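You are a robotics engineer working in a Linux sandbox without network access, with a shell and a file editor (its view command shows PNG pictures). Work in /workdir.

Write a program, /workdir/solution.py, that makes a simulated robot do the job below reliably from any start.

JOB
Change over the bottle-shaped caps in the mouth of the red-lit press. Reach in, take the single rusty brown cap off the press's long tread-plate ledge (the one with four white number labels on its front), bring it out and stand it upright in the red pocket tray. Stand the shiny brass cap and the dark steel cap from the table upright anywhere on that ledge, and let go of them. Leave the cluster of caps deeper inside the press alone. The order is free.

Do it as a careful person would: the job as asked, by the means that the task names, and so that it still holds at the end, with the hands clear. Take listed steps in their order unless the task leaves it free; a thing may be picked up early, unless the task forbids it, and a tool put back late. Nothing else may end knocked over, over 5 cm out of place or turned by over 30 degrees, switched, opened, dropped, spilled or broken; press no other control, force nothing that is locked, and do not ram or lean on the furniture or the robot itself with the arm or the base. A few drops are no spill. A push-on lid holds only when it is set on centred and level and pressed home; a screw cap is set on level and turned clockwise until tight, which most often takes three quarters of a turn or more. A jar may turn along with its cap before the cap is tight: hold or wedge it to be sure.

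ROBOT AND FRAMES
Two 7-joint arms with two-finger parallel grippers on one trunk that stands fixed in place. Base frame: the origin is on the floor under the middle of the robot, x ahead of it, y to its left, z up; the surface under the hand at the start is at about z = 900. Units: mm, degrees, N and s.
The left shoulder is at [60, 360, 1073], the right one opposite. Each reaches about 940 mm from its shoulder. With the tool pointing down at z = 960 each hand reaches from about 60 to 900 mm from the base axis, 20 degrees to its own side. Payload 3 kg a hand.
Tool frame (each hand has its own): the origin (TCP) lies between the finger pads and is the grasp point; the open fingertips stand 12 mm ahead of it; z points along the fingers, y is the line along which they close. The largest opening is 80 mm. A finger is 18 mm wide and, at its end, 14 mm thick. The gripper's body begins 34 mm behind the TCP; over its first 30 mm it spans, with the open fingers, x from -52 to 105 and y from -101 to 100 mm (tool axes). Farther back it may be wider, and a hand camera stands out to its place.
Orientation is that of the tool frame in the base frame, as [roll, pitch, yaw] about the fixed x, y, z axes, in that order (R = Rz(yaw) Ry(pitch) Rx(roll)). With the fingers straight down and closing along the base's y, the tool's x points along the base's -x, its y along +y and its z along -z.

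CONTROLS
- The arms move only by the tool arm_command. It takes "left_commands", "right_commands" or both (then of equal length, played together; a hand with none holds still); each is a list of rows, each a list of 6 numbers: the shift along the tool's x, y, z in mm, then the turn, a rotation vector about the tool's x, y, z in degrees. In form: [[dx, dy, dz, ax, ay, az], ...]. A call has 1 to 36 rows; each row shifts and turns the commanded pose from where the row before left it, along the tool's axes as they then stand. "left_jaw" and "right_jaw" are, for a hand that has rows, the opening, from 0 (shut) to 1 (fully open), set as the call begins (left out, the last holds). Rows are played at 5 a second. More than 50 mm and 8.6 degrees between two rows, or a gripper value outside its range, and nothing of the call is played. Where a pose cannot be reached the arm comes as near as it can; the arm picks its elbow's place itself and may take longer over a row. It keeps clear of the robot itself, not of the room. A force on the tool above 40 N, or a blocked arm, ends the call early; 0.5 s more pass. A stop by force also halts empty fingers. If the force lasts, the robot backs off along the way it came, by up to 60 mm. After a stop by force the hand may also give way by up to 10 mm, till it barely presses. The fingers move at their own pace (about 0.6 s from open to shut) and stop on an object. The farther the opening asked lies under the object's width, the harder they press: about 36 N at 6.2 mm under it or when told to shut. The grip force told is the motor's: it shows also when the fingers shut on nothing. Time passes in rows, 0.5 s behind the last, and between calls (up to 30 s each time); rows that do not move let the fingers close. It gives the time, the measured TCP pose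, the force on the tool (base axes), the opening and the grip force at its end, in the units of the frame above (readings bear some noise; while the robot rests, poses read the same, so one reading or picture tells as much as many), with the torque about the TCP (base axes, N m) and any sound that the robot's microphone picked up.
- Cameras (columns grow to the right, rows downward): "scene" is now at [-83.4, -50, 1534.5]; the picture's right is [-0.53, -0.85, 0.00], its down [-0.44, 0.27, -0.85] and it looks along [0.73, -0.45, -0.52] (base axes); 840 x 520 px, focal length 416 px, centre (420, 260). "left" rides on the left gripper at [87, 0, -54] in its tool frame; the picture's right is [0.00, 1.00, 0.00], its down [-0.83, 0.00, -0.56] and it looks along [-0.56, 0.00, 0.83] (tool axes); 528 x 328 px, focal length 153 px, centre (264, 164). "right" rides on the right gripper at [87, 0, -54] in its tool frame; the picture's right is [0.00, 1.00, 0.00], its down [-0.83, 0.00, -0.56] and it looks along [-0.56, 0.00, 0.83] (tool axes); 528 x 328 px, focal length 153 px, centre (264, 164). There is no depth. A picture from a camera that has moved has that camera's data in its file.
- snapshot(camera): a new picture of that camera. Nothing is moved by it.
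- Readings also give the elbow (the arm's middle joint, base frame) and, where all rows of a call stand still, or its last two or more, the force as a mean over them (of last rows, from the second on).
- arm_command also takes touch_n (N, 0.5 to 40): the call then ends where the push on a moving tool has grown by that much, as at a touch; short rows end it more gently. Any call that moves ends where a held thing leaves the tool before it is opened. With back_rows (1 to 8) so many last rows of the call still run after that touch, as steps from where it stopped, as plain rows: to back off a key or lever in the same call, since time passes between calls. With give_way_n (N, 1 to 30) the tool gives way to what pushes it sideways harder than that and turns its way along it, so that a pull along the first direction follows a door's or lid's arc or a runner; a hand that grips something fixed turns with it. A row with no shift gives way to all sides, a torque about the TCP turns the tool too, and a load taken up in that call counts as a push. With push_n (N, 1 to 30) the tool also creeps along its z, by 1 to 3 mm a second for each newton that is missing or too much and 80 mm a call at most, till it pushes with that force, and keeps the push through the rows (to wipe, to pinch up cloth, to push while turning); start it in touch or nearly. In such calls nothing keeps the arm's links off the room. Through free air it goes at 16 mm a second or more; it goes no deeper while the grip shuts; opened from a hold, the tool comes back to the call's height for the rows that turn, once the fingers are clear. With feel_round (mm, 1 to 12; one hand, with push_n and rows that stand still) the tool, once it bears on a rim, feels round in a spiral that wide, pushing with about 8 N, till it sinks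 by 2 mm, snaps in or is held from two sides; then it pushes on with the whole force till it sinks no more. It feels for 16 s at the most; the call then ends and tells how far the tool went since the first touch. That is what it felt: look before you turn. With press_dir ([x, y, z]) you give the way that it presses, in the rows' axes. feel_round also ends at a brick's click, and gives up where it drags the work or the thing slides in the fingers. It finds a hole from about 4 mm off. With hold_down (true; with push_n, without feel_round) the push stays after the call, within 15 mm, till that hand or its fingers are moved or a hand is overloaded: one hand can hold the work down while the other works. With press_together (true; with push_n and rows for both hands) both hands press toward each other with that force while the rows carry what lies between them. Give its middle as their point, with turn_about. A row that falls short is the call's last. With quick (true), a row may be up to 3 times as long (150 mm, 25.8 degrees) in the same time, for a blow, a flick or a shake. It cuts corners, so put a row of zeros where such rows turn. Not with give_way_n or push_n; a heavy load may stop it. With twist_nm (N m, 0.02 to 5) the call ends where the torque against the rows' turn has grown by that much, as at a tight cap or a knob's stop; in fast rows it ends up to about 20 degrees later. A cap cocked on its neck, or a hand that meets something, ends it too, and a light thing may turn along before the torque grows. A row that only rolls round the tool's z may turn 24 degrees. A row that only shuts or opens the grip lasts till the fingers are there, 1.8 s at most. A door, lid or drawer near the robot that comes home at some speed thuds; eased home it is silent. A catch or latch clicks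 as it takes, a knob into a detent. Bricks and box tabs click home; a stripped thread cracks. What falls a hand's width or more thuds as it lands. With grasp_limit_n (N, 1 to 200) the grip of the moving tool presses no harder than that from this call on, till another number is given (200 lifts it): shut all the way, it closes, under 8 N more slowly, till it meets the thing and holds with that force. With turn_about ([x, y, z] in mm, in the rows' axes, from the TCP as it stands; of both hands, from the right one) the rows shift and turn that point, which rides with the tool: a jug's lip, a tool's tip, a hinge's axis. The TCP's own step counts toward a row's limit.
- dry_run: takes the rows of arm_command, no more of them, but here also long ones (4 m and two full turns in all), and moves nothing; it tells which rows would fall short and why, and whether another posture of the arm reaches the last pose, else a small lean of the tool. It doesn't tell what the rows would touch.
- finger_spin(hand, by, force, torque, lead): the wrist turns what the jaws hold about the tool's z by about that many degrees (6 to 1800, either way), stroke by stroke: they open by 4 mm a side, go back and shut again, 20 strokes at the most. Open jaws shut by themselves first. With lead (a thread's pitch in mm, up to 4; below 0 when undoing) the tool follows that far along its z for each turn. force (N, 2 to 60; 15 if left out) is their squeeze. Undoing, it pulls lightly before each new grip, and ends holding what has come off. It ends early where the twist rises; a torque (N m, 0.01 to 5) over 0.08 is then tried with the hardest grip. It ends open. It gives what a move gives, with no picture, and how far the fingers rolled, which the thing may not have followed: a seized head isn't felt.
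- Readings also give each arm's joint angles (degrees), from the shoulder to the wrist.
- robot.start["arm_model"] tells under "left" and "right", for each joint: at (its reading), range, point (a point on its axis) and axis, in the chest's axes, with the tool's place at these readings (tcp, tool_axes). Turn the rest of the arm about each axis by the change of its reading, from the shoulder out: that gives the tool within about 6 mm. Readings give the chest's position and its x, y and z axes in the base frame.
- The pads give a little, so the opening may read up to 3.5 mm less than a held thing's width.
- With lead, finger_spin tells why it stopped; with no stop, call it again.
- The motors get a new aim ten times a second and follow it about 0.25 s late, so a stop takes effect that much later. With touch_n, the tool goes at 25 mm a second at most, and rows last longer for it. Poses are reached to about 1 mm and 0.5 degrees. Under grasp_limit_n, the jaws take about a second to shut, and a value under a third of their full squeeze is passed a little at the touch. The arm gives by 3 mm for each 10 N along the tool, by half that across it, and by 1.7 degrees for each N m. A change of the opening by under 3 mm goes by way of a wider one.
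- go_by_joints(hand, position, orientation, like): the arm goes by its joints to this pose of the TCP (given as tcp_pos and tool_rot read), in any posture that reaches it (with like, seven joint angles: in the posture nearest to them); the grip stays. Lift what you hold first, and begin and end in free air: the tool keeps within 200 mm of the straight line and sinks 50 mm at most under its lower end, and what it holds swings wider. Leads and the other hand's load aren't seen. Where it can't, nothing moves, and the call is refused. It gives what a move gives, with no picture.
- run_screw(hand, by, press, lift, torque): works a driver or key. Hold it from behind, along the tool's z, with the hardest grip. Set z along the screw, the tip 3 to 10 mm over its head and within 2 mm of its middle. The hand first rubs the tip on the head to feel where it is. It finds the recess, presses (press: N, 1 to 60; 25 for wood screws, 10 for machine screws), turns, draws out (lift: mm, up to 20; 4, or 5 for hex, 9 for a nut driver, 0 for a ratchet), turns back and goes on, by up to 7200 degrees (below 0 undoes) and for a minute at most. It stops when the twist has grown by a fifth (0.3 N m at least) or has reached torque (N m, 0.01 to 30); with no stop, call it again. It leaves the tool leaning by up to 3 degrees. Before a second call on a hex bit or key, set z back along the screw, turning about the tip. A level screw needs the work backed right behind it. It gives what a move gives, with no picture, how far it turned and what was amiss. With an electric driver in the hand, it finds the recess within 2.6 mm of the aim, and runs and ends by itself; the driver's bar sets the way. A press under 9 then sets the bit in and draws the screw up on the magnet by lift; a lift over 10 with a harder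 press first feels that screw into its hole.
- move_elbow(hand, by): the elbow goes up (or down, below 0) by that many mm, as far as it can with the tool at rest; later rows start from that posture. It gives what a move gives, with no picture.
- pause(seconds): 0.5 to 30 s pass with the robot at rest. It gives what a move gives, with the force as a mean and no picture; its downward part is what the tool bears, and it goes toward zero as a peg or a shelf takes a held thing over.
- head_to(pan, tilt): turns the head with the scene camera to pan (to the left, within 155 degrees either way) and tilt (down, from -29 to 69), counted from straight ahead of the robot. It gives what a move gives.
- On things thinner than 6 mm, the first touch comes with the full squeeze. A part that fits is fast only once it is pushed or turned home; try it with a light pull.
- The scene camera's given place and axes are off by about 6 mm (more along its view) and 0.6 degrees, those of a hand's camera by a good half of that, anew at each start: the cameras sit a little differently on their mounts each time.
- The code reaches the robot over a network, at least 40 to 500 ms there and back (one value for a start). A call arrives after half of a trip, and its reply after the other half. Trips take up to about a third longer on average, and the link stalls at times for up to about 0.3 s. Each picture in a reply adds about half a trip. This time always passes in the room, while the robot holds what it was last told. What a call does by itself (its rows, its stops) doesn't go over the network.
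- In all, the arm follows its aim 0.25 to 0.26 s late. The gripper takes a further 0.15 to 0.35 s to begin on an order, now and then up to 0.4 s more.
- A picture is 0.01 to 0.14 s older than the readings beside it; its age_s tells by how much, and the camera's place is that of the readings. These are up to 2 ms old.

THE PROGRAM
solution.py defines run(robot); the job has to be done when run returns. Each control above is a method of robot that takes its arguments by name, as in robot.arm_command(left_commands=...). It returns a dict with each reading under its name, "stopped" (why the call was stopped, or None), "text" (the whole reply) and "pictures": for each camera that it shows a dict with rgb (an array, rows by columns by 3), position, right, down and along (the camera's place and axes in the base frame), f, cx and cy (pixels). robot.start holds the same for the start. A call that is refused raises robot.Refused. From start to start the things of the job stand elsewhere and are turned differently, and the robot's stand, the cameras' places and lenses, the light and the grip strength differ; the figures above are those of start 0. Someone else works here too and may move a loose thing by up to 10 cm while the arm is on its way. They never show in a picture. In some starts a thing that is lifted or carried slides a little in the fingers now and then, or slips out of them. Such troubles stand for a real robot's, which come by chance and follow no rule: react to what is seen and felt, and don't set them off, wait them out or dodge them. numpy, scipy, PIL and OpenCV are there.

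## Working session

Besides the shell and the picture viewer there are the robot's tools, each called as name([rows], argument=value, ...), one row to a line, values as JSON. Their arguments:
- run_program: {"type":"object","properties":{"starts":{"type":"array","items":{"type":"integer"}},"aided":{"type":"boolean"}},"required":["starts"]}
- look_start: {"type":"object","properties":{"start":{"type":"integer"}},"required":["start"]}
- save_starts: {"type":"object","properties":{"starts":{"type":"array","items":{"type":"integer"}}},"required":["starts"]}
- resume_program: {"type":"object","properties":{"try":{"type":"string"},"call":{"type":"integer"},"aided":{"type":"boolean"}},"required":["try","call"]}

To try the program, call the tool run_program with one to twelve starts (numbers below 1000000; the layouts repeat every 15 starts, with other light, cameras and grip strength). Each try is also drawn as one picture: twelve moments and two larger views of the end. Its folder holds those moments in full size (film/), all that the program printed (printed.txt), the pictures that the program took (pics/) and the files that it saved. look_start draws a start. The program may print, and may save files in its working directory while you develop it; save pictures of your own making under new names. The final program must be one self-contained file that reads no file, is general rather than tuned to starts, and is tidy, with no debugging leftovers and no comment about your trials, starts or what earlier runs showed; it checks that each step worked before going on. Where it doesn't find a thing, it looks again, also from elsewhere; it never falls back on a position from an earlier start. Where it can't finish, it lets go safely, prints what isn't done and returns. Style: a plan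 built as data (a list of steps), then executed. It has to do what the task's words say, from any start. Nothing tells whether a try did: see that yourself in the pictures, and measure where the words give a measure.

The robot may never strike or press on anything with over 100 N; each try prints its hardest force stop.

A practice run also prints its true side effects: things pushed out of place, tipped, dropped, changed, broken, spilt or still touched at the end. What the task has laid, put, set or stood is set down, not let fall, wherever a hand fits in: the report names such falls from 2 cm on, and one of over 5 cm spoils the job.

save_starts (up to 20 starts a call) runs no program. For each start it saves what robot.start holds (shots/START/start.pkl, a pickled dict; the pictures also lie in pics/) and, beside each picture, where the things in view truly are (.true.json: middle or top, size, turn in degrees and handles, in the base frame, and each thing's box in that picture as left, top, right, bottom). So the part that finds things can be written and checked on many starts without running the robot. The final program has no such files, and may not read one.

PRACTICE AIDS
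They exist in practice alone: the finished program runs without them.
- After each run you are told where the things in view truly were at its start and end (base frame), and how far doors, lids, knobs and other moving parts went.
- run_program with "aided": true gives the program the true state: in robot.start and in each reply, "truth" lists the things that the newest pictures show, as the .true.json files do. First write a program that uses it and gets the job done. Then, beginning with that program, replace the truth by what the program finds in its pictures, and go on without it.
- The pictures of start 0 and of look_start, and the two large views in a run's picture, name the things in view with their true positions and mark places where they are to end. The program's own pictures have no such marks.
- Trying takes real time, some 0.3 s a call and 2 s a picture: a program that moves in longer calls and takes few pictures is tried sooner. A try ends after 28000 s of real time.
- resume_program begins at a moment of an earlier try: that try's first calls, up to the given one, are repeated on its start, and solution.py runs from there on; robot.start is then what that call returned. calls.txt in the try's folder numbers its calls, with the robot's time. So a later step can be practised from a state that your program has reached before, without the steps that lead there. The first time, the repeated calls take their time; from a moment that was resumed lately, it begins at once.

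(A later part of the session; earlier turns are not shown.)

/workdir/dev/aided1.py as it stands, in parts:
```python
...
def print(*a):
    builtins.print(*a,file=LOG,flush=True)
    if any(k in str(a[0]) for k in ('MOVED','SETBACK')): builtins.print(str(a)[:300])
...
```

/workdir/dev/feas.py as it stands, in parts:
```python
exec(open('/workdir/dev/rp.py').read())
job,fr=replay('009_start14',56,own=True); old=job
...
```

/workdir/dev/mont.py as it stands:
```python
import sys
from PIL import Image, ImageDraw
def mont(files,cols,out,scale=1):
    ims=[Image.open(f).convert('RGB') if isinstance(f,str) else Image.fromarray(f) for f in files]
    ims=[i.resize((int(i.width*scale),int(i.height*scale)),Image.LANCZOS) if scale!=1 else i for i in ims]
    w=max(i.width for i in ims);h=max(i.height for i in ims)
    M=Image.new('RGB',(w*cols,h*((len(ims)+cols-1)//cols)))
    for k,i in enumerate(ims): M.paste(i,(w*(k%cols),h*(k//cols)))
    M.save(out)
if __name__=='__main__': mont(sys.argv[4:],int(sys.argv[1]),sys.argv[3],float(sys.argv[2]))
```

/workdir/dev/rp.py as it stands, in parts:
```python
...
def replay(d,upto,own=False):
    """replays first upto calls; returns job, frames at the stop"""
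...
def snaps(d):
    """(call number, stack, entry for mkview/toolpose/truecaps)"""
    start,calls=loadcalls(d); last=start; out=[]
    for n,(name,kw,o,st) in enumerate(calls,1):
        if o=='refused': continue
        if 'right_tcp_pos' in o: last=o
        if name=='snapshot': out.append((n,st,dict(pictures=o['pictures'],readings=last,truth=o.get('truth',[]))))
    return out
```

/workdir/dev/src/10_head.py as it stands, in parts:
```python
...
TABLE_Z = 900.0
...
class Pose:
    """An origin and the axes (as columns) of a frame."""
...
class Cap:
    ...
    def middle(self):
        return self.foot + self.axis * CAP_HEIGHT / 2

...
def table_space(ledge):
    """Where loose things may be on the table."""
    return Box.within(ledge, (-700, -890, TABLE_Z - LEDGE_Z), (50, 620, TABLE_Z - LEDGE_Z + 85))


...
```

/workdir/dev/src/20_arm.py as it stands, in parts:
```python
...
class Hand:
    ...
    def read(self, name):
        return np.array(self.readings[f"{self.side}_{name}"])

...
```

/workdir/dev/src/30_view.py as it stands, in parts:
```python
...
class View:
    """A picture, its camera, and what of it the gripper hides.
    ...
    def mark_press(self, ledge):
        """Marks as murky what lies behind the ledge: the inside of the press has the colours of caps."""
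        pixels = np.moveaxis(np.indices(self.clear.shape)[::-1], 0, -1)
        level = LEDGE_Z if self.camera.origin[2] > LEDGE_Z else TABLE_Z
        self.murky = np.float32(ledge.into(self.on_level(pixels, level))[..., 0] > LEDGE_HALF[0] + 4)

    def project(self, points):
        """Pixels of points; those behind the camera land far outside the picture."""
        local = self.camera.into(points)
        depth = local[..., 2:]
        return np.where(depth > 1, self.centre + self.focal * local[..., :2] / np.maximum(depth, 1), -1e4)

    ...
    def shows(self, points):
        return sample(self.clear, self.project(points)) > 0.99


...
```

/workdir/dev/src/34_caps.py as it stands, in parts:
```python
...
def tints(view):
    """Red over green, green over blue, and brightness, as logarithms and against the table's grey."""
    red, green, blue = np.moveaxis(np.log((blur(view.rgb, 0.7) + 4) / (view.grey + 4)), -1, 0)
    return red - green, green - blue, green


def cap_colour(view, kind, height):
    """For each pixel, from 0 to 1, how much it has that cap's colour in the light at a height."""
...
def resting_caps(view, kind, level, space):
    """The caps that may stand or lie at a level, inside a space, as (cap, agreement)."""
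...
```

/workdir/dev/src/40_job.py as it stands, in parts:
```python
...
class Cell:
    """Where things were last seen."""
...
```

View /tmp/a.png

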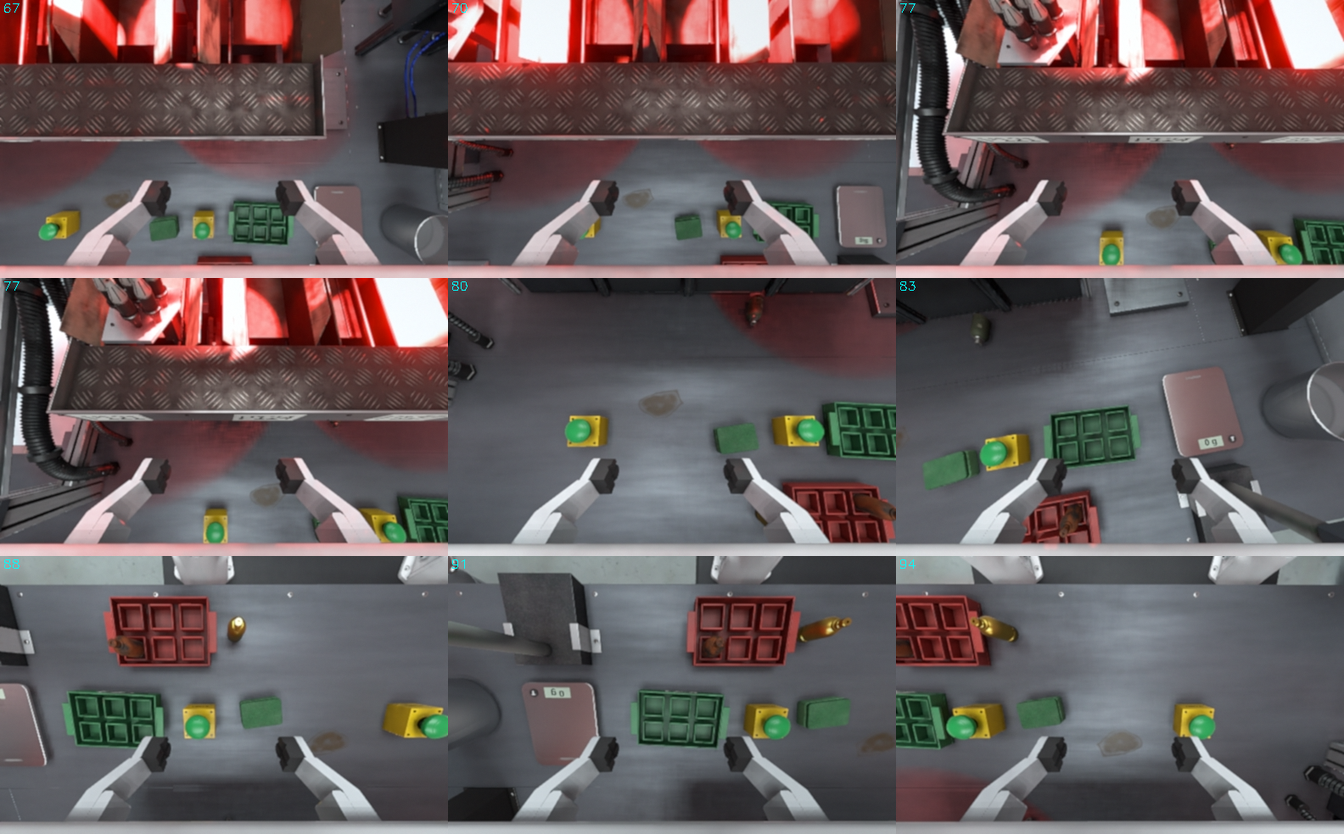

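```bash
cd /workdir/dev; cat off.py; cat > t16.py <<'E'
exec(open('/workdir/dev/rp.py').read())
job,fr=replay('009_start4',66,own=True)
S={n:e for n,_,e in snaps('009_start4')}
cell=Cell(Pose(job.cell.tray.origin,job.cell.tray.axes),Pose(job.cell.ledge.origin,job.cell.ledge.axes))
ims=[]
for n in S:
    if n<67: continue
    e=S[n]; v=View(list(e['pictures'].values())[0],80,**job.lens); v.mark_press(cell.ledge)
    p=np.array([830,-291,918.])
    if not v.shows([p])[0] or v.camera.origin[0]>700 and v.camera.origin[2]>1200: continue
    px=v.project(p); x,y=px.astype(int)
    r,ye,b=tints(v); 
    print(n,v.camera.origin.round(),px.round(),'tints',[round(float(np.median(a[y-3:y+4,x-2:x+3])),2) for a in (r,ye,b)],'beside',[round(float(np.median(a[y-3:y+4,x+14:x+20])),2) for a in (r,ye,b)],[(c.middle.round(),round(a,2)) for c,a in resting_caps(v,'steel',TABLE_Z,table_space(cell.ledge))])
    if 25<y<300 and 25<x<500:
        cr=lambda a: cv2.resize(a[y-25:y+25,x-25:x+25],(250,250),interpolation=cv2.INTER_NEAREST)
        ims+= [np.uint8(np.clip(cr(v.rgb)*1.8,0,255)),np.uint8(np.dstack([cr(cap_colour(v,'steel',900))*255]*3)),np.uint8(np.dstack([cr(cap_colour(v,'steel',1200))*255]*3))]
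mont(ims[:12],6,'/tmp/a.png',1)
E
python t16.py
```

```text
import sys,pickle,glob,numpy as np,time,os
sys.path.insert(0,'/workdir/dev')
from mont import mont
from PIL import Image
for f in sorted(glob.glob('/workdir/dev/src/*.py')): exec(compile(open(f).read(),f,'exec'))
np.set_printoptions(suppress=True,linewidth=200,precision=2)
NAMES={'rusty':'rusty cap','brass':'brass master cap','steel':'stock steel cap'}
def loadrun(d): return pickle.load(open(d+'/log.pkl','rb'))
def side(e): return list(e['pictures'])[0]
def mkview(e,mount=np.zeros(6),grey=np.full(3,110.)):
    c=side(e); return View(e['pictures'][c],None if c=='scene' else e['readings'][c+'_grip_width'],mount if c!='scene' else np.zeros(6),grey)
def toolpose(e):
    c=side(e); return Pose(np.array(e['readings'][c+'_tcp_pos']),Rotation.from_euler('xyz',e['readings'][c+'_tool_rot'],degrees=True).as_matrix())
def truetray(truth,near=None):
    T=[Pose.level(*t['centre'][:2],900,(t['yaw']+180)%180-90) for t in truth if t['name']=='pocket tray']
    if not T: return None
    return T[0] if near is None else min(T,key=lambda t:np.linalg.norm(t.origin-near.origin))
def trueledge(truth):
    return [Pose.level(*t['top'],t['yaw']+90) for t in truth if t['name']=='tread plate ledge'][0]
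PROFILE=np.array([(0,18.2),(12,18.2),(25,18.2),(38,18.2),(50,18.2),(54,17),(58,14.5),(61,11),(63,9),(64,7),(78,7)],float)
def truecaps(e):
    out={}
    for t in e['truth']:
        for k,n in NAMES.items():
            if t['name']==n and not (t['centre'][0]>1000 and t['centre'][2]<1100): out[k]=t
    return out
def silh(v,cap,grow=0,hmax=99,hmin=-1):
    m=np.zeros(v.rgb.shape[:2],np.uint8)
    a=unit(np.cross(cap.axis,[0.3,0.9,0.1])); b=np.cross(cap.axis,a); t=np.linspace(0,2*np.pi,32)[:,None]
    R=[v.project(cap.foot+cap.axis*h+(r+grow)*(a*np.cos(t)+b*np.sin(t))) for h,r in PROFILE if hmin<=h<=hmax]
    for p,q in zip(R,R[1:]):
        P=np.vstack([p,q])
        if P.min()>-3000: cv2.fillConvexPoly(m,cv2.convexHull(np.round(P*16).astype(np.int32)),1,shift=4)
    return m>0
MOUNTS=pickle.load(open('/workdir/dev/mounts.pkl','rb')); WHITES=pickle.load(open('/workdir/dev/whites.pkl','rb'))
stand the steel cap on the ledge: the fingers are empty
73 [ 494. -285. 1250.] [197.  61.] tints [-0.04, 0.26, -0.6] beside [-0.01, -0.01, -0.78] [(array([ 840., -291.,  939.]), np.float64(0.85)), (array([ 856., -294.,  918.]), np.float64(0.93)), (array([ 833., -290.,  918.]), np.float64(0.91)), (array([551., -33., 939.]), np.float64(0.57)), (array([560., -18., 918.]), np.float64(0.53)), (array([555., -27., 918.]), np.float64(0.44)), (array([551., -33., 939.]), np.float64(0.58)), (array([546., -39., 918.]), np.float64(0.58)), (array([550., -24., 918.]), np.float64(0.55))]
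80 [ 477.  -49. 1250.] [361.  40.] tints [0.8, 0.26, -0.99] beside [0.73, -0.0, -1.38] []
83 [ 479. -627. 1251.] [100.  63.] tints [-0.01, 0.27, -0.81] beside [0.07, -0.0, -1.01] [(array([ 835., -300.,  939.]), np.float64(0.67)), (array([ 854., -292.,  918.]), np.float64(0.94)), (array([ 834., -288.,  918.]), np.float64(0.93))]
98 [ 476.  200. 1250.] [463.  39.] tints [-0.04, 0.26, -0.93] beside [0.0, -0.01, -0.79] [(array([ 835., -278.,  939.]), np.float64(0.7)), (array([ 856., -297.,  918.]), np.float64(0.92)), (array([ 834., -293.,  918.]), np.float64(0.92)), (array([547.,  -5., 939.]), np.float64(0.44)), (array([542.,  -3., 918.]), np.float64(0.43)), (array([545., -10., 918.]), np.float64(0.34))]
109 [ 475.  201. 1250.] [463.  39.] tints [-0.02, 0.26, -0.89] beside [-0.01, -0.01, -0.74] [(array([ 834., -276.,  939.]), np.float64(0.69)), (array([ 855., -297.,  918.]), np.float64(0.91)), (array([ 833., -292.,  918.]), np.float64(0.91)), (array([547.,  -9., 939.]), np.float64(0.48)), (array([543.,  -2., 918.]), np.float64(0.46)), (array([550., -15., 918.]), np.float64(0.44))]
117 [ 477.  -50. 1251.] [362.  39.] tints [0.83, 0.27, -1.0] beside [0.72, -0.0, -1.33] []
131 [ 493. -285. 1250.] [196.  61.] tints [-0.03, 0.26, -0.57] beside [-0.0, -0.01, -0.76] [(array([ 840., -291.,  939.]), np.float64(0.84)), (array([ 855., -294.,  918.]), np.float64(0.92)), (array([ 833., -290.,  918.]), np.float64(0.93)), (array([551., -32., 939.]), np.float64(0.58)), (array([562., -17., 918.]), np.float64(0.55)), (array([557., -26., 918.]), np.float64(0.4)), (array([551., -33., 939.]), np.float64(0.57)), (array([546., -36., 918.]), np.float64(0.57)), (array([552., -30., 918.]), np.float64(0.54))]
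134 [ 746. -290. 1102.] [264. 132.] tints [0.82, 0.29, -0.99] beside [0.92, 0.03, -1.05] []
148 [ 479. -627. 1251.] [100.  64.] tints [-0.03, 0.28, -0.75] beside [-0.02, -0.0, -1.01] [(array([ 835., -300.,  939.]), np.float64(0.67)), (array([ 854., -292.,  918.]), np.float64(0.94)), (array([ 834., -288.,  918.]), np.float64(0.92))]
156 [ 479. -627. 1251.] [100.  63.] tints [-0.03, 0.26, -0.59] beside [-0.03, -0.01, -0.8] [(array([ 835., -300.,  939.]), np.float64(0.66)), (array([ 853., -292.,  918.]), np.float64(0.93)), (array([ 834., -288.,  918.]), np.float64(0.92))]
159 [ 494. -284. 1250.] [196.  61.] tints [-0.03, 0.25, -0.6] beside [-0.01, -0.01, -0.79] [(array([ 840., -292.,  939.]), np.float64(0.84)), (array([ 856., -294.,  918.]), np.float64(0.93)), (array([ 833., -290.,  918.]), np.float64(0.92)), (array([552., -32., 939.]), np.float64(0.56)), (array([564., -16., 918.]), np.float64(0.52)), (array([554., -24., 918.]), np.float64(0.45)), (array([551., -33., 939.]), np.float64(0.58)), (array([547., -37., 918.]), np.float64(0.6)), (array([553., -22., 918.]), np.float64(0.55))]
173 [ 477.  -50. 1251.] [362.  38.] tints [0.78, 0.27, -1.09] beside [0.74, 0.01, -1.46] []
184 [ 476.  201. 1250.] [462.  38.] tints [0.83, 0.3, -1.14] beside [0.72, 0.01, -1.24] [(array([548.,  -9., 939.]), np.float64(0.48)), (array([543.,  -2., 918.]), np.float64(0.45)), (array([550., -15., 918.]), np.float64(0.43))]
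195 [ 477.  200. 1250.] [466.  38.] tints [1.0, 0.31, -1.48] beside [0.72, 0.0, -1.45] [(array([548.,  -9., 939.]), np.float64(0.49)), (array([544.,  -2., 918.]), np.float64(0.45)), (array([552., -15., 918.]), np.float64(0.45))]
203 [ 476.  -50. 1251.] [361.  39.] tints [0.78, 0.26, -1.0] beside [0.72, 0.0, -1.39] []
217 [ 494. -285. 1250.] [196.  61.] tints [-0.03, 0.26, -0.61] beside [-0.01, -0.01, -0.8] [(array([ 840., -291.,  939.]), np.float64(0.84)), (array([ 856., -294.,  918.]), np.float64(0.92)), (array([ 833., -290.,  918.]), np.float64(0.92)), (array([551., -33., 939.]), np.float64(0.56)), (array([563., -16., 918.]), np.float64(0.53)), (array([557., -25., 918.]), np.float64(0.39)), (array([550., -33., 939.]), np.float64(0.57)), (array([546., -33., 918.]), np.float64(0.56)), (array([548., -28., 918.]), np.float64(0.48))]
220 [ 746. -290. 1102.] [265. 132.] tints [0.84, 0.3, -1.0] beside [0.89, 0.05, -1.18] []
234 [ 479. -627. 1250.] [101.  65.] tints [-0.04, 0.27, -0.7] beside [-0.02, -0.0, -0.99] [(array([ 835., -299.,  939.]), np.float64(0.66)), (array([ 852., -292.,  918.]), np.float64(0.94)), (array([ 834., -288.,  918.]), np.float64(0.92))]
242 [ 479. -627. 1250.] [101.  64.] tints [-0.03, 0.26, -0.72] beside [-0.02, -0.01, -1.01] [(array([ 834., -298.,  939.]), np.float64(0.66)), (array([ 853., -292.,  918.]), np.float64(0.94)), (array([ 834., -288.,  918.]), np.float64(0.91))]
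245 [ 494. -285. 1251.] [196.  61.] tints [-0.04, 0.26, -0.51] beside [-0.01, -0.01, -0.73] [(array([ 839., -292.,  939.]), np.float64(0.85)), (array([ 857., -294.,  918.]), np.float64(0.93)), (array([ 833., -290.,  918.]), np.float64(0.92)), (array([551., -34., 939.]), np.float64(0.57)), (array([563., -14., 918.]), np.float64(0.52)), (array([556., -22., 918.]), np.float64(0.38)), (array([551., -33., 939.]), np.float64(0.57)), (array([544., -34., 918.]), np.float64(0.55)), (array([548., -27., 918.]), np.float64(0.48))]
259 [ 476.  -49. 1250.] [361.  39.] tints [0.72, 0.27, -0.9] beside [0.73, 0.0, -1.35] []
270 [ 475.  201. 1250.] [463.  40.] tints [0.9, 0.31, -1.4] beside [0.73, 0.01, -1.3] [(array([547.,  -8., 939.]), np.float64(0.48)), (array([542.,  -1., 918.]), np.float64(0.46)), (array([550., -14., 918.]), np.float64(0.45))]
281 [ 476.  200. 1250.] [464.  39.] tints [0.86, 0.31, -1.37] beside [0.75, 0.0, -1.33] [(array([547.,  -8., 939.]), np.float64(0.48)), (array([542.,  -1., 918.]), np.float64(0.46)), (array([550., -14., 918.]), np.float64(0.44))]
289 [ 476.  -50. 1250.] [362.  40.] tints [0.85, 0.28, -1.17] beside [0.74, -0.01, -1.47] []
303 [ 494. -285. 1250.] [195.  61.] tints [-0.03, 0.25, -0.61] beside [-0.01, -0.01, -0.79] [(array([ 840., -291.,  939.]), np.float64(0.84)), (array([ 856., -294.,  918.]), np.float64(0.93)), (array([ 833., -290.,  918.]), np.float64(0.91)), (array([552., -33., 939.]), np.float64(0.58)), (array([562., -17., 918.]), np.float64(0.54)), (array([555., -27., 918.]), np.float64(0.45)), (array([552., -35., 939.]), np.float64(0.58)), (array([547., -38., 918.]), np.float64(0.58)), (array([552., -33., 918.]), np.float64(0.52))]
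316 [ 479. -628. 1250.] [101.  64.] tints [-0.03, 0.27, -0.79] beside [-0.03, -0.0, -1.0] [(array([ 835., -299.,  939.]), np.float64(0.67)), (array([ 854., -292.,  918.]), np.float64(0.94)), (array([ 834., -288.,  918.]), np.float64(0.93))]
324 [ 479. -627. 1250.] [101.  64.] tints [-0.04, 0.27, -0.71] beside [-0.02, -0.01, -0.92] [(array([ 835., -297.,  939.]), np.float64(0.66)), (array([ 853., -292.,  918.]), np.float64(0.94)), (array([ 834., -288.,  918.]), np.float64(0.92))]
327 [ 494. -285. 1251.] [196.  61.] tints [-0.03, 0.26, -0.57] beside [-0.01, -0.01, -0.74] [(array([ 840., -291.,  939.]), np.float64(0.85)), (array([ 855., -294.,  918.]), np.float64(0.93)), (array([ 832., -290.,  918.]), np.float64(0.92)), (array([552., -31., 939.]), np.float64(0.55)), (array([564., -14., 918.]), np.float64(0.5)), (array([560., -20., 918.]), np.float64(0.33)), (array([551., -33., 939.]), np.float64(0.56)), (array([546., -36., 918.]), np.float64(0.56)), (array([551., -26., 918.]), np.float64(0.52))]
341 [ 477.  -50. 1250.] [362.  40.] tints [0.75, 0.26, -0.92] beside [0.73, -0.0, -1.31] []
352 [ 476.  201. 1250.] [464.  40.] tints [0.87, 0.31, -1.25] beside [0.74, 0.0, -1.25] [(array([547.,  -8., 939.]), np.float64(0.46)), (array([543.,  -1., 918.]), np.float64(0.44)), (array([549., -13., 918.]), np.float64(0.42))]
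363 [ 476.  200. 1251.] [462.  39.] tints [0.87, 0.3, -1.37] beside [0.75, 0.02, -1.33] [(array([548.,  -9., 939.]), np.float64(0.46)), (array([543.,  -2., 918.]), np.float64(0.43)), (array([550., -15., 918.]), np.float64(0.41))]
371 [ 477.  -50. 1251.] [362.  39.] tints [0.87, 0.3, -1.22] beside [0.75, -0.01, -1.53] []
385 [ 494. -285. 1250.] [196.  61.] tints [-0.02, 0.26, -0.54] beside [-0.0, -0.02, -0.74] [(array([ 841., -291.,  939.]), np.float64(0.85)), (array([ 857., -294.,  918.]), np.float64(0.93)), (array([ 834., -290.,  918.]), np.float64(0.92)), (array([551., -32., 939.]), np.float64(0.57)), (array([562., -14., 918.]), np.float64(0.54)), (array([557., -23., 918.]), np.float64(0.39)), (array([551., -33., 939.]), np.float64(0.58)), (array([545., -36., 918.]), np.float64(0.57)), (array([551., -26., 918.]), np.float64(0.53))]
398 [ 479. -627. 1250.] [100.  64.] tints [-0.03, 0.26, -0.75] beside [-0.03, -0.01, -0.92] [(array([ 836., -299.,  939.]), np.float64(0.66)), (array([ 853., -292.,  918.]), np.float64(0.94)), (array([ 834., -288.,  918.]), np.float64(0.93))]
406 [ 479. -627. 1250.] [100.  64.] tints [-0.03, 0.26, -0.69] beside [-0.02, -0.0, -0.92] [(array([ 836., -299.,  939.]), np.float64(0.66)), (array([ 853., -292.,  918.]), np.float64(0.94)), (array([ 834., -288.,  918.]), np.float64(0.93))]
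409 [ 494. -285. 1250.] [197.  61.] tints [-0.03, 0.26, -0.5] beside [-0.0, -0.01, -0.7] [(array([ 839., -292.,  939.]), np.float64(0.85)), (array([ 857., -294.,  918.]), np.float64(0.93)), (array([ 833., -290.,  918.]), np.float64(0.92)), (array([551., -33., 939.]), np.float64(0.58)), (array([561., -15., 918.]), np.float64(0.54)), (array([555., -23., 918.]), np.float64(0.4)), (array([550., -33., 939.]), np.float64(0.59)), (array([544., -36., 918.]), np.float64(0.58)), (array([551., -26., 918.]), np.float64(0.55))]
423 [ 477.  -50. 1250.] [361.  39.] tints [0.73, 0.27, -0.85] beside [0.72, 0.01, -1.28] []
434 [ 476.  200. 1250.] [463.  39.] tints [0.9, 0.3, -1.3] beside [0.76, -0.0, -1.28] [(array([547.,  -8., 939.]), np.float64(0.46)), (array([542.,  -1., 918.]), np.float64(0.44)), (array([551., -14., 918.]), np.float64(0.44))]
445 [ 476.  201. 1250.] [463.  38.] tints [0.87, 0.29, -1.23] beside [0.74, 0.02, -1.22] [(array([547.,  -9., 939.]), np.float64(0.48)), (array([542.,  -2., 918.]), np.float64(0.47)), (array([550., -15., 918.]), np.float64(0.45))]
453 [ 477.  -50. 1251.] [362.  39.] tints [0.72, 0.27, -0.86] beside [0.71, 0.0, -1.25] []
467 [ 494. -285. 1250.] [196.  61.] tints [-0.03, 0.26, -0.6] beside [-0.0, -0.01, -0.8] [(array([ 841., -292.,  939.]), np.float64(0.85)), (array([ 855., -294.,  918.]), np.float64(0.92)), (array([ 833., -290.,  918.]), np.float64(0.92)), (array([551., -32., 939.]), np.float64(0.58)), (array([565., -17., 918.]), np.float64(0.52)), (array([554., -27., 918.]), np.float64(0.48)), (array([551., -33., 939.]), np.float64(0.59)), (array([547., -35., 918.]), np.float64(0.58)), (array([553., -26., 918.]), np.float64(0.55))]
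478 [ 479. -627. 1250.] [100.  64.] tints [-0.03, 0.27, -0.75] beside [-0.02, -0.0, -0.96] [(array([ 836., -300.,  939.]), np.float64(0.67)), (array([ 854., -292.,  918.]), np.float64(0.93)), (array([ 834., -288.,  918.]), np.float64(0.92))]
488 [ 479. -627. 1250.] [101.  64.] tints [-0.04, 0.27, -0.85] beside [-0.02, -0.02, -0.98] [(array([ 836., -299.,  939.]), np.float64(0.66)), (array([ 853., -292.,  918.]), np.float64(0.94)), (array([ 834., -288.,  918.]), np.float64(0.93))]
491 [ 493. -285. 1250.] [196.  61.] tints [-0.02, 0.26, -0.54] beside [-0.01, -0.01, -0.71] [(array([ 840., -291.,  939.]), np.float64(0.84)), (array([ 855., -294.,  918.]), np.float64(0.93)), (array([ 833., -290.,  918.]), np.float64(0.92)), (array([551., -33., 939.]), np.float64(0.57)), (array([562., -16., 918.]), np.float64(0.53)), (array([559., -22., 918.]), np.float64(0.34)), (array([550., -34., 939.]), np.float64(0.57)), (array([546., -34., 918.]), np.float64(0.56)), (array([541., -34., 918.]), np.float64(0.41))]
505 [ 476.  -49. 1250.] [362.  38.] tints [0.78, 0.28, -1.04] beside [0.74, 0.0, -1.46] []
516 [ 476.  201. 1250.] [462.  40.] tints [-0.01, 0.26, -0.96] beside [0.07, -0.01, -0.89] [(array([ 836., -280.,  939.]), np.float64(0.69)), (array([ 856., -296.,  918.]), np.float64(0.92)), (array([ 834., -292.,  918.]), np.float64(0.91)), (array([548.,  -8., 939.]), np.float64(0.48)), (array([544.,  -1., 918.]), np.float64(0.45)), (array([552., -14., 918.]), np.float64(0.45))]
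551 [ 243.  -76. 1061.] [100.  31.] tints [0.03, 0.14, -0.57] beside [0.06, -0.0, -0.81] []
573 [ 347.   -6. 1061.] [230.  22.] tints [0.0, 0.19, -0.69] beside [0.08, -0.0, -0.86] [(array([ 820., -277.,  939.]), np.float64(0.62)), (array([ 833., -293.,  918.]), np.float64(0.87)), (array([ 873., -303.,  918.]), np.float64(0.84))]
< truncated lines 85-86 >
...float64(0.9)), (array([ 860., -297.,  918.]), np.float64(0.89))]
606 [ 747. -293. 1102.] [262. 132.] tints [0.84, 0.29, -0.84] beside [0.85, 0.02, -1.11] []
609 [ 494. -284. 1251.] [196.  60.] tints [-0.01, 0.25, -0.5] beside [0.05, -0.02, -0.73] [(array([ 840., -292.,  939.]), np.float64(0.85)), (array([ 856., -293.,  918.]), np.float64(0.92)), (array([ 833., -290.,  918.]), np.float64(0.92)), (array([552., -32., 939.]), np.float64(0.57)), (array([562., -16., 918.]), np.float64(0.55)), (array([557., -24., 918.]), np.float64(0.39)), (array([551., -34., 939.]), np.float64(0.57)), (array([548., -35., 918.]), np.float64(0.59)), (array([551., -32., 918.]), np.float64(0.52))]
612 [ 746. -290. 1102.] [265. 132.] tints [0.82, 0.3, -1.04] beside [0.93, 0.04, -1.14] []
624 [ 476.  -49. 1250.] [362.  38.] tints [0.76, 0.26, -0.98] beside [0.74, -0.01, -1.42] []
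627 [ 479. -627. 1251.] [99. 63.] tints [-0.0, 0.27, -0.79] beside [0.05, -0.01, -1.05] [(array([ 835., -298.,  939.]), np.float64(0.67)), (array([ 853., -292.,  918.]), np.float64(0.94)), (array([ 834., -289.,  918.]), np.float64(0.92))]
638 [ 476.  201. 1250.] [463.  39.] tints [0.88, 0.3, -1.25] beside [0.73, 0.0, -1.28] [(array([547.,  -8., 939.]), np.float64(0.46)), (array([541.,  -1., 918.]), np.float64(0.43)), (array([548., -14., 918.]), np.float64(0.4))]
655 [ 476.  201. 1250.] [464.  39.] tints [0.87, 0.3, -1.25] beside [0.75, -0.02, -1.2] [(array([544.,  -7., 939.]), np.float64(0.44)), (array([542.,   0., 918.]), np.float64(0.42)), (array([546., -10., 918.]), np.float64(0.38))]
663 [ 476.  -49. 1250.] [361.  39.] tints [0.75, 0.26, -1.02] beside [0.73, -0.01, -1.48] []
677 [ 493. -285. 1250.] [196.  61.] tints [-0.02, 0.25, -0.53] beside [0.05, -0.01, -0.76] [(array([ 838., -292.,  939.]), np.float64(0.85)), (array([ 856., -294.,  918.]), np.float64(0.93)), (array([ 832., -290.,  918.]), np.float64(0.92)), (array([551., -31., 939.]), np.float64(0.57)), (array([564., -15., 918.]), np.float64(0.5)), (array([557., -22., 918.]), np.float64(0.38)), (array([551., -33., 939.]), np.float64(0.57)), (array([547., -37., 918.]), np.float64(0.59)), (array([552., -23., 918.]), np.float64(0.54))]
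688 [ 479. -627. 1250.] [100.  63.] tints [-0.0, 0.27, -0.82] beside [0.05, -0.01, -1.03] [(array([ 836., -299.,  939.]), np.float64(0.67)), (array([ 853., -292.,  918.]), np.float64(0.94)), (array([ 834., -288.,  918.]), np.float64(0.93))]
696 [ 479. -627. 1250.] [101.  63.] tints [-0.0, 0.26, -0.81] beside [0.04, -0.01, -1.16] [(array([ 835., -300.,  939.]), np.float64(0.67)), (array([ 853., -292.,  918.]), np.float64(0.94)), (array([ 834., -288.,  918.]), np.float64(0.92))]
699 [ 493. -285. 1250.] [196.  61.] tints [-0.01, 0.26, -0.62] beside [0.06, -0.02, -0.85] [(array([ 840., -291.,  939.]), np.float64(0.84)), (array([ 856., -294.,  918.]), np.float64(0.93)), (array([ 833., -290.,  918.]), np.float64(0.93)), (array([551., -33., 939.]), np.float64(0.57)), (array([563., -15., 918.]), np.float64(0.53)), (array([556., -25., 918.]), np.float64(0.4)), (array([551., -33., 939.]), np.float64(0.57)), (array([546., -36., 918.]), np.float64(0.56)), (array([550., -29., 918.]), np.float64(0.51))]
702 [ 747. -289. 1102.] [265. 132.] tints [0.83, 0.31, -1.02] beside [0.91, 0.04, -1.12] []
718 [ 476.  -50. 1250.] [362.  39.] tints [0.85, 0.27, -1.03] beside [0.71, 0.01, -1.31] []
729 [ 476.  201. 1251.] [464.  39.] tints [0.9, 0.29, -1.33] beside [0.71, 0.01, -1.33] [(array([548.,  -6., 939.]), np.float64(0.47)), (array([542.,   1., 918.]), np.float64(0.46)), (array([550., -13., 918.]), np.float64(0.43))]
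740 [ 476.  201. 1250.] [464.  39.] tints [0.88, 0.31, -1.38] beside [0.75, -0.0, -1.27] [(array([547.,  -8., 939.]), np.float64(0.45)), (array([543.,  -2., 918.]), np.float64(0.44)), (array([550., -14., 918.]), np.float64(0.43))]
748 [ 477.  -49. 1250.] [362.  39.] tints [0.75, 0.28, -1.09] beside [0.76, -0.03, -1.53] []
762 [ 494. -285. 1250.] [195.  61.] tints [-0.03, 0.26, -0.66] beside [0.05, -0.02, -0.87] [(array([ 841., -292.,  939.]), np.float64(0.84)), (array([ 856., -294.,  918.]), np.float64(0.92)), (array([ 833., -290.,  918.]), np.float64(0.92)), (array([551., -34., 939.]), np.float64(0.58)), (array([562., -17., 918.]), np.float64(0.54)), (array([557., -26., 918.]), np.float64(0.4)), (array([551., -35., 939.]), np.float64(0.58)), (array([548., -38., 918.]), np.float64(0.6)), (array([552., -24., 918.]), np.float64(0.53))]
765 [ 747. -290. 1102.] [265. 132.] tints [0.85, 0.3, -1.09] beside [0.92, 0.04, -1.2] []
779 [ 480. -627. 1250.] [99. 63.] tints [-0.04, 0.27, -0.71] beside [-0.02, -0.0, -0.99] [(array([ 836., -299.,  939.]), np.float64(0.66)), (array([ 853., -292.,  918.]), np.float64(0.94)), (array([ 834., -287.,  918.]), np.float64(0.93))]
787 [ 479. -627. 1250.] [101.  64.] tints [-0.04, 0.27, -0.78] beside [-0.02, -0.0, -0.9] [(array([ 835., -299.,  939.]), np.float64(0.67)), (array([ 853., -291.,  918.]), np.float64(0.94)), (array([ 834., -288.,  918.]), np.float64(0.92))]
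790 [ 494. -284. 1250.] [195.  60.] tints [-0.01, 0.26, -0.53] beside [0.05, -0.01, -0.77] [(array([ 838., -292.,  939.]), np.float64(0.85)), (array([ 856., -294.,  918.]), np.float64(0.93)), (array([ 833., -290.,  918.]), np.float64(0.92)), (array([552., -32., 939.]), np.float64(0.57)), (array([562., -15., 918.]), np.float64(0.54)), (array([557., -23., 918.]), np.float64(0.38)), (array([551., -33., 939.]), np.float64(0.58)), (array([547., -38., 918.]), np.float64(0.6)), (array([552., -25., 918.]), np.float64(0.53))]
804 [ 476.  -51. 1250.] [361.  39.] tints [0.74, 0.27, -0.95] beside [0.73, -0.01, -1.41] []
815 [ 475.  201. 1250.] [465.  40.] tints [0.01, 0.26, -0.9] beside [0.07, -0.0, -0.83] [(array([ 834., -278.,  939.]), np.float64(0.69)), (array([ 856., -297.,  918.]), np.float64(0.93)), (array([ 834., -292.,  918.]), np.float64(0.92)), (array([547.,  -7., 939.]), np.float64(0.45)), (array([543.,  -5., 918.]), np.float64(0.44)), (array([548., -11., 918.]), np.float64(0.36))]
826 [ 476.  200. 1250.] [464.  39.] tints [-0.0, 0.27, -0.97] beside [0.08, -0.01, -0.87] [(array([ 836., -279.,  939.]), np.float64(0.69)), (array([ 856., -297.,  918.]), np.float64(0.92)), (array([ 835., -293.,  918.]), np.float64(0.92)), (array([548.,  -8., 939.]), np.float64(0.47)), (array([543.,  -1., 918.]), np.float64(0.45)), (array([551., -14., 918.]), np.float64(0.44))]
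834 [ 476.  -49. 1251.] [361.  39.] tints [0.86, 0.27, -1.03] beside [0.72, -0.0, -1.42] []
848 [ 494. -285. 1250.] [195.  60.] tints [-0.01, 0.25, -0.64] beside [0.05, -0.02, -0.87] [(array([ 839., -291.,  939.]), np.float64(0.84)), (array([ 855., -294.,  918.]), np.float64(0.92)), (array([ 832., -290.,  918.]), np.float64(0.92)), (array([552., -33., 939.]), np.float64(0.57)), (array([561., -18., 918.]), np.float64(0.54)), (array([558., -24., 918.]), np.float64(0.37)), (array([551., -33., 939.]), np.float64(0.57)), (array([548., -39., 918.]), np.float64(0.59)), (array([554., -25., 918.]), np.float64(0.54))]
861 [ 478. -627. 1250.] [101.  64.] tints [-0.04, 0.27, -0.72] beside [-0.02, -0.01, -0.86] [(array([ 835., -300.,  939.]), np.float64(0.67)), (array([ 852., -292.,  918.]), np.float64(0.94)), (array([ 834., -289.,  918.]), np.float64(0.92))]
869 [ 479. -627. 1250.] [101.  63.] tints [-0.04, 0.26, -0.58] beside [-0.03, -0.0, -0.83] [(array([ 835., -300.,  939.]), np.float64(0.66)), (array([ 853., -292.,  918.]), np.float64(0.94)), (array([ 834., -288.,  918.]), np.float64(0.92))]
872 [ 494. -284. 1250.] [196.  60.] tints [-0.02, 0.26, -0.54] beside [0.05, -0.01, -0.78] [(array([ 840., -291.,  939.]), np.float64(0.85)), (array([ 856., -294.,  918.]), np.float64(0.93)), (array([ 832., -290.,  918.]), np.float64(0.91)), (array([552., -32., 939.]), np.float64(0.56)), (array([561., -16., 918.]), np.float64(0.53)), (array([557., -22., 918.]), np.float64(0.36)), (array([551., -34., 939.]), np.float64(0.57)), (array([547., -39., 918.]), np.float64(0.59)), (array([551., -27., 918.]), np.float64(0.52))]
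886 [ 476.  -49. 1250.] [361.  39.] tints [0.79, 0.26, -1.04] beside [0.73, -0.0, -1.42] []
897 [ 476.  201. 1250.] [462.  39.] tints [-0.0, 0.27, -0.97] beside [0.08, -0.01, -0.89] [(array([ 835., -279.,  939.]), np.float64(0.69)), (array([ 856., -297.,  918.]), np.float64(0.92)), (array([ 834., -293.,  918.]), np.float64(0.92)), (array([548.,  -7., 939.]), np.float64(0.49)), (array([544.,  -0., 918.]), np.float64(0.45)), (array([551., -14., 918.]), np.float64(0.44))]
908 [ 475.  200. 1250.] [465.  39.] tints [-0.01, 0.28, -1.0] beside [0.08, -0.01, -0.88] [(array([ 835., -279.,  939.]), np.float64(0.69)), (array([ 856., -296.,  918.]), np.float64(0.92)), (array([ 834., -293.,  918.]), np.float64(0.92)), (array([547.,  -9., 939.]), np.float64(0.47)), (array([541.,  -2., 918.]), np.float64(0.44)), (array([550., -15., 918.]), np.float64(0.43))]
911 [ 747. -293. 1101.] [262. 133.] tints [0.87, 0.28, -0.98] beside [0.76, 0.05, -1.22] []
921 [ 475.  -50. 1251.] [362.  39.] tints [0.85, 0.29, -1.03] beside [0.71, -0.0, -1.4] []
935 [ 493. -285. 1251.] [196.  61.] tints [-0.01, 0.25, -0.55] beside [0.05, -0.01, -0.8] [(array([ 838., -291.,  939.]), np.float64(0.85)), (array([ 857., -294.,  918.]), np.float64(0.93)), (array([ 833., -290.,  918.]), np.float64(0.91)), (array([551., -33., 939.]), np.float64(0.57)), (array([562., -15., 918.]), np.float64(0.53)), (array([556., -24., 918.]), np.float64(0.39)), (array([550., -34., 939.]), np.float64(0.57)), (array([541., -36., 918.]), np.float64(0.54)), (array([540., -36., 918.]), np.float64(0.41))]
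946 [ 479. -627. 1250.] [99. 64.] tints [-0.04, 0.27, -0.85] beside [-0.02, -0.01, -0.99] [(array([ 835., -300.,  939.]), np.float64(0.66)), (array([ 854., -292.,  918.]), np.float64(0.94)), (array([ 835., -288.,  918.]), np.float64(0.93))]
954 [ 479. -627. 1250.] [101.  64.] tints [-0.04, 0.26, -0.75] beside [-0.02, -0.01, -0.97] [(array([ 835., -300.,  939.]), np.float64(0.66)), (array([ 853., -292.,  918.]), np.float64(0.94)), (array([ 834., -288.,  918.]), np.float64(0.92))]
957 [ 493. -285. 1250.] [197.  61.] tints [-0.02, 0.26, -0.6] beside [0.05, -0.01, -0.85] [(array([ 839., -292.,  939.]), np.float64(0.84)), (array([ 857., -294.,  918.]), np.float64(0.92)), (array([ 833., -290.,  918.]), np.float64(0.92)), (array([551., -32., 939.]), np.float64(0.57)), (array([565., -17., 918.]), np.float64(0.51)), (array([553., -26., 918.]), np.float64(0.47)), (array([551., -33., 939.]), np.float64(0.57)), (array([547., -37., 918.]), np.float64(0.61)), (array([553., -21., 918.]), np.float64(0.58))]
971 [ 477.  -50. 1250.] [362.  38.] tints [0.76, 0.27, -1.05] beside [0.73, -0.01, -1.46] []
982 [ 476.  201. 1251.] [464.  37.] tints [-0.04, 0.27, -0.88] beside [0.06, -0.01, -0.82] [(array([ 834., -278.,  939.]), np.float64(0.69)), (array([ 856., -297.,  918.]), np.float64(0.93)), (array([ 834., -293.,  918.]), np.float64(0.93)), (array([548.,  -9., 939.]), np.float64(0.47)), (array([544.,  -3., 918.]), np.float64(0.45)), (array([552., -16., 918.]), np.float64(0.44))]
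993 [ 476.  200. 1251.] [463.  39.] tints [-0.03, 0.27, -0.95] beside [0.07, -0.0, -0.8] [(array([ 836., -280.,  939.]), np.float64(0.69)), (array([ 857., -298.,  918.]), np.float64(0.92)), (array([ 835., -294.,  918.]), np.float64(0.91))]
1001 [ 477.  -49. 1250.] [362.  39.] tints [0.73, 0.26, -1.03] beside [0.73, -0.02, -1.4] []
1015 [ 494. -285. 1250.] [196.  61.] tints [-0.02, 0.26, -0.58] beside [0.05, -0.01, -0.81] [(array([ 840., -291.,  939.]), np.float64(0.84)), (array([ 856., -294.,  918.]), np.float64(0.92)), (array([ 833., -290.,  918.]), np.float64(0.92)), (array([552., -33., 939.]), np.float64(0.59)), (array([560., -17., 918.]), np.float64(0.56)), (array([553., -27., 918.]), np.float64(0.47)), (array([551., -34., 939.]), np.float64(0.59)), (array([547., -39., 918.]), np.float64(0.63)), (array([553., -23., 918.]), np.float64(0.59))]
1018 [ 746. -290. 1102.] [265. 132.] tints [0.84, 0.3, -1.08] beside [1.0, 0.03, -1.04] []
1034 [ 479. -626. 1250.] [100.  63.] tints [-0.05, 0.28, -0.83] beside [-0.03, -0.0, -0.94] [(array([ 836., -298.,  939.]), np.float64(0.66)), (array([ 853., -292.,  918.]), np.float64(0.94)), (array([ 834., -288.,  918.]), np.float64(0.93))]
1042 [ 479. -627. 1250.] [100.  63.] tints [-0.04, 0.28, -0.81] beside [-0.03, -0.0, -0.93] [(array([ 835., -299.,  939.]), np.float64(0.67)), (array([ 853., -292.,  918.]), np.float64(0.94)), (array([ 834., -288.,  918.]), np.float64(0.93))]
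1045 [ 494. -285. 1250.] [195.  61.] tints [-0.02, 0.25, -0.53] beside [0.05, -0.01, -0.76] [(array([ 839., -292.,  939.]), np.float64(0.84)), (array([ 855., -294.,  918.]), np.float64(0.92)), (array([ 832., -290.,  918.]), np.float64(0.93)), (array([551., -33., 939.]), np.float64(0.57)), (array([561., -15., 918.]), np.float64(0.53)), (array([557., -22., 918.]), np.float64(0.37)), (array([551., -34., 939.]), np.float64(0.57)), (array([546., -36., 918.]), np.float64(0.56)), (array([550., -28., 918.]), np.float64(0.51))]
1048 [ 746. -290. 1102.] [265. 131.] tints [0.83, 0.28, -0.99] beside [0.96, 0.02, -1.07] []
1064 [ 476.  -49. 1250.] [362.  39.] tints [-0.04, 0.25, -0.7] beside [0.04, -0.0, -0.91] [(array([ 839., -287.,  939.]), np.float64(0.79)), (array([ 856., -294.,  918.]), np.float64(0.93)), (array([ 834., -291.,  918.]), np.float64(0.92))]
1075 [ 476.  200. 1251.] [465.  38.] tints [0.93, 0.31, -1.36] beside [0.73, -0.0, -1.39] [(array([548.,  -8., 939.]), np.float64(0.47)), (array([543.,  -5., 918.]), np.float64(0.46)), (array([550., -13., 918.]), np.float64(0.4))]
1086 [ 477.  200. 1250.] [464.  38.] tints [0.87, 0.31, -1.42] beside [0.75, -0.0, -1.34] [(array([548.,  -8., 939.]), np.float64(0.46)), (array([544.,  -1., 918.]), np.float64(0.47)), (array([551., -15., 918.]), np.float64(0.46))]
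1094 [ 476.  -50. 1250.] [362.  39.] tints [-0.03, 0.25, -0.64] beside [0.05, -0.01, -0.86] [(array([ 839., -287.,  939.]), np.float64(0.79)), (array([ 856., -295.,  918.]), np.float64(0.92)), (array([ 834., -291.,  918.]), np.float64(0.92))]
1108 [ 494. -285. 1250.] [196.  61.] tints [-0.01, 0.25, -0.61] beside [0.06, -0.02, -0.85] [(array([ 841., -291.,  939.]), np.float64(0.84)), (array([ 856., -293.,  918.]), np.float64(0.93)), (array([ 833., -289.,  918.]), np.float64(0.93)), (array([551., -31., 939.]), np.float64(0.58)), (array([564., -17., 918.]), np.float64(0.51)), (array([558., -24., 918.]), np.float64(0.36)), (array([550., -32., 939.]), np.float64(0.58)), (array([544., -35., 918.]), np.float64(0.58)), (array([544., -29., 918.]), np.float64(0.48))]
1111 [ 747. -290. 1102.] [265. 132.] tints [0.83, 0.29, -0.99] beside [0.92, 0.04, -1.13] []
1125 [ 479. -627. 1251.] [102.  63.] tints [-0.03, 0.27, -0.71] beside [-0.02, -0.0, -0.81] [(array([ 836., -297.,  939.]), np.float64(0.66)), (array([ 853., -291.,  918.]), np.float64(0.93)), (array([ 834., -288.,  918.]), np.float64(0.92))]
```

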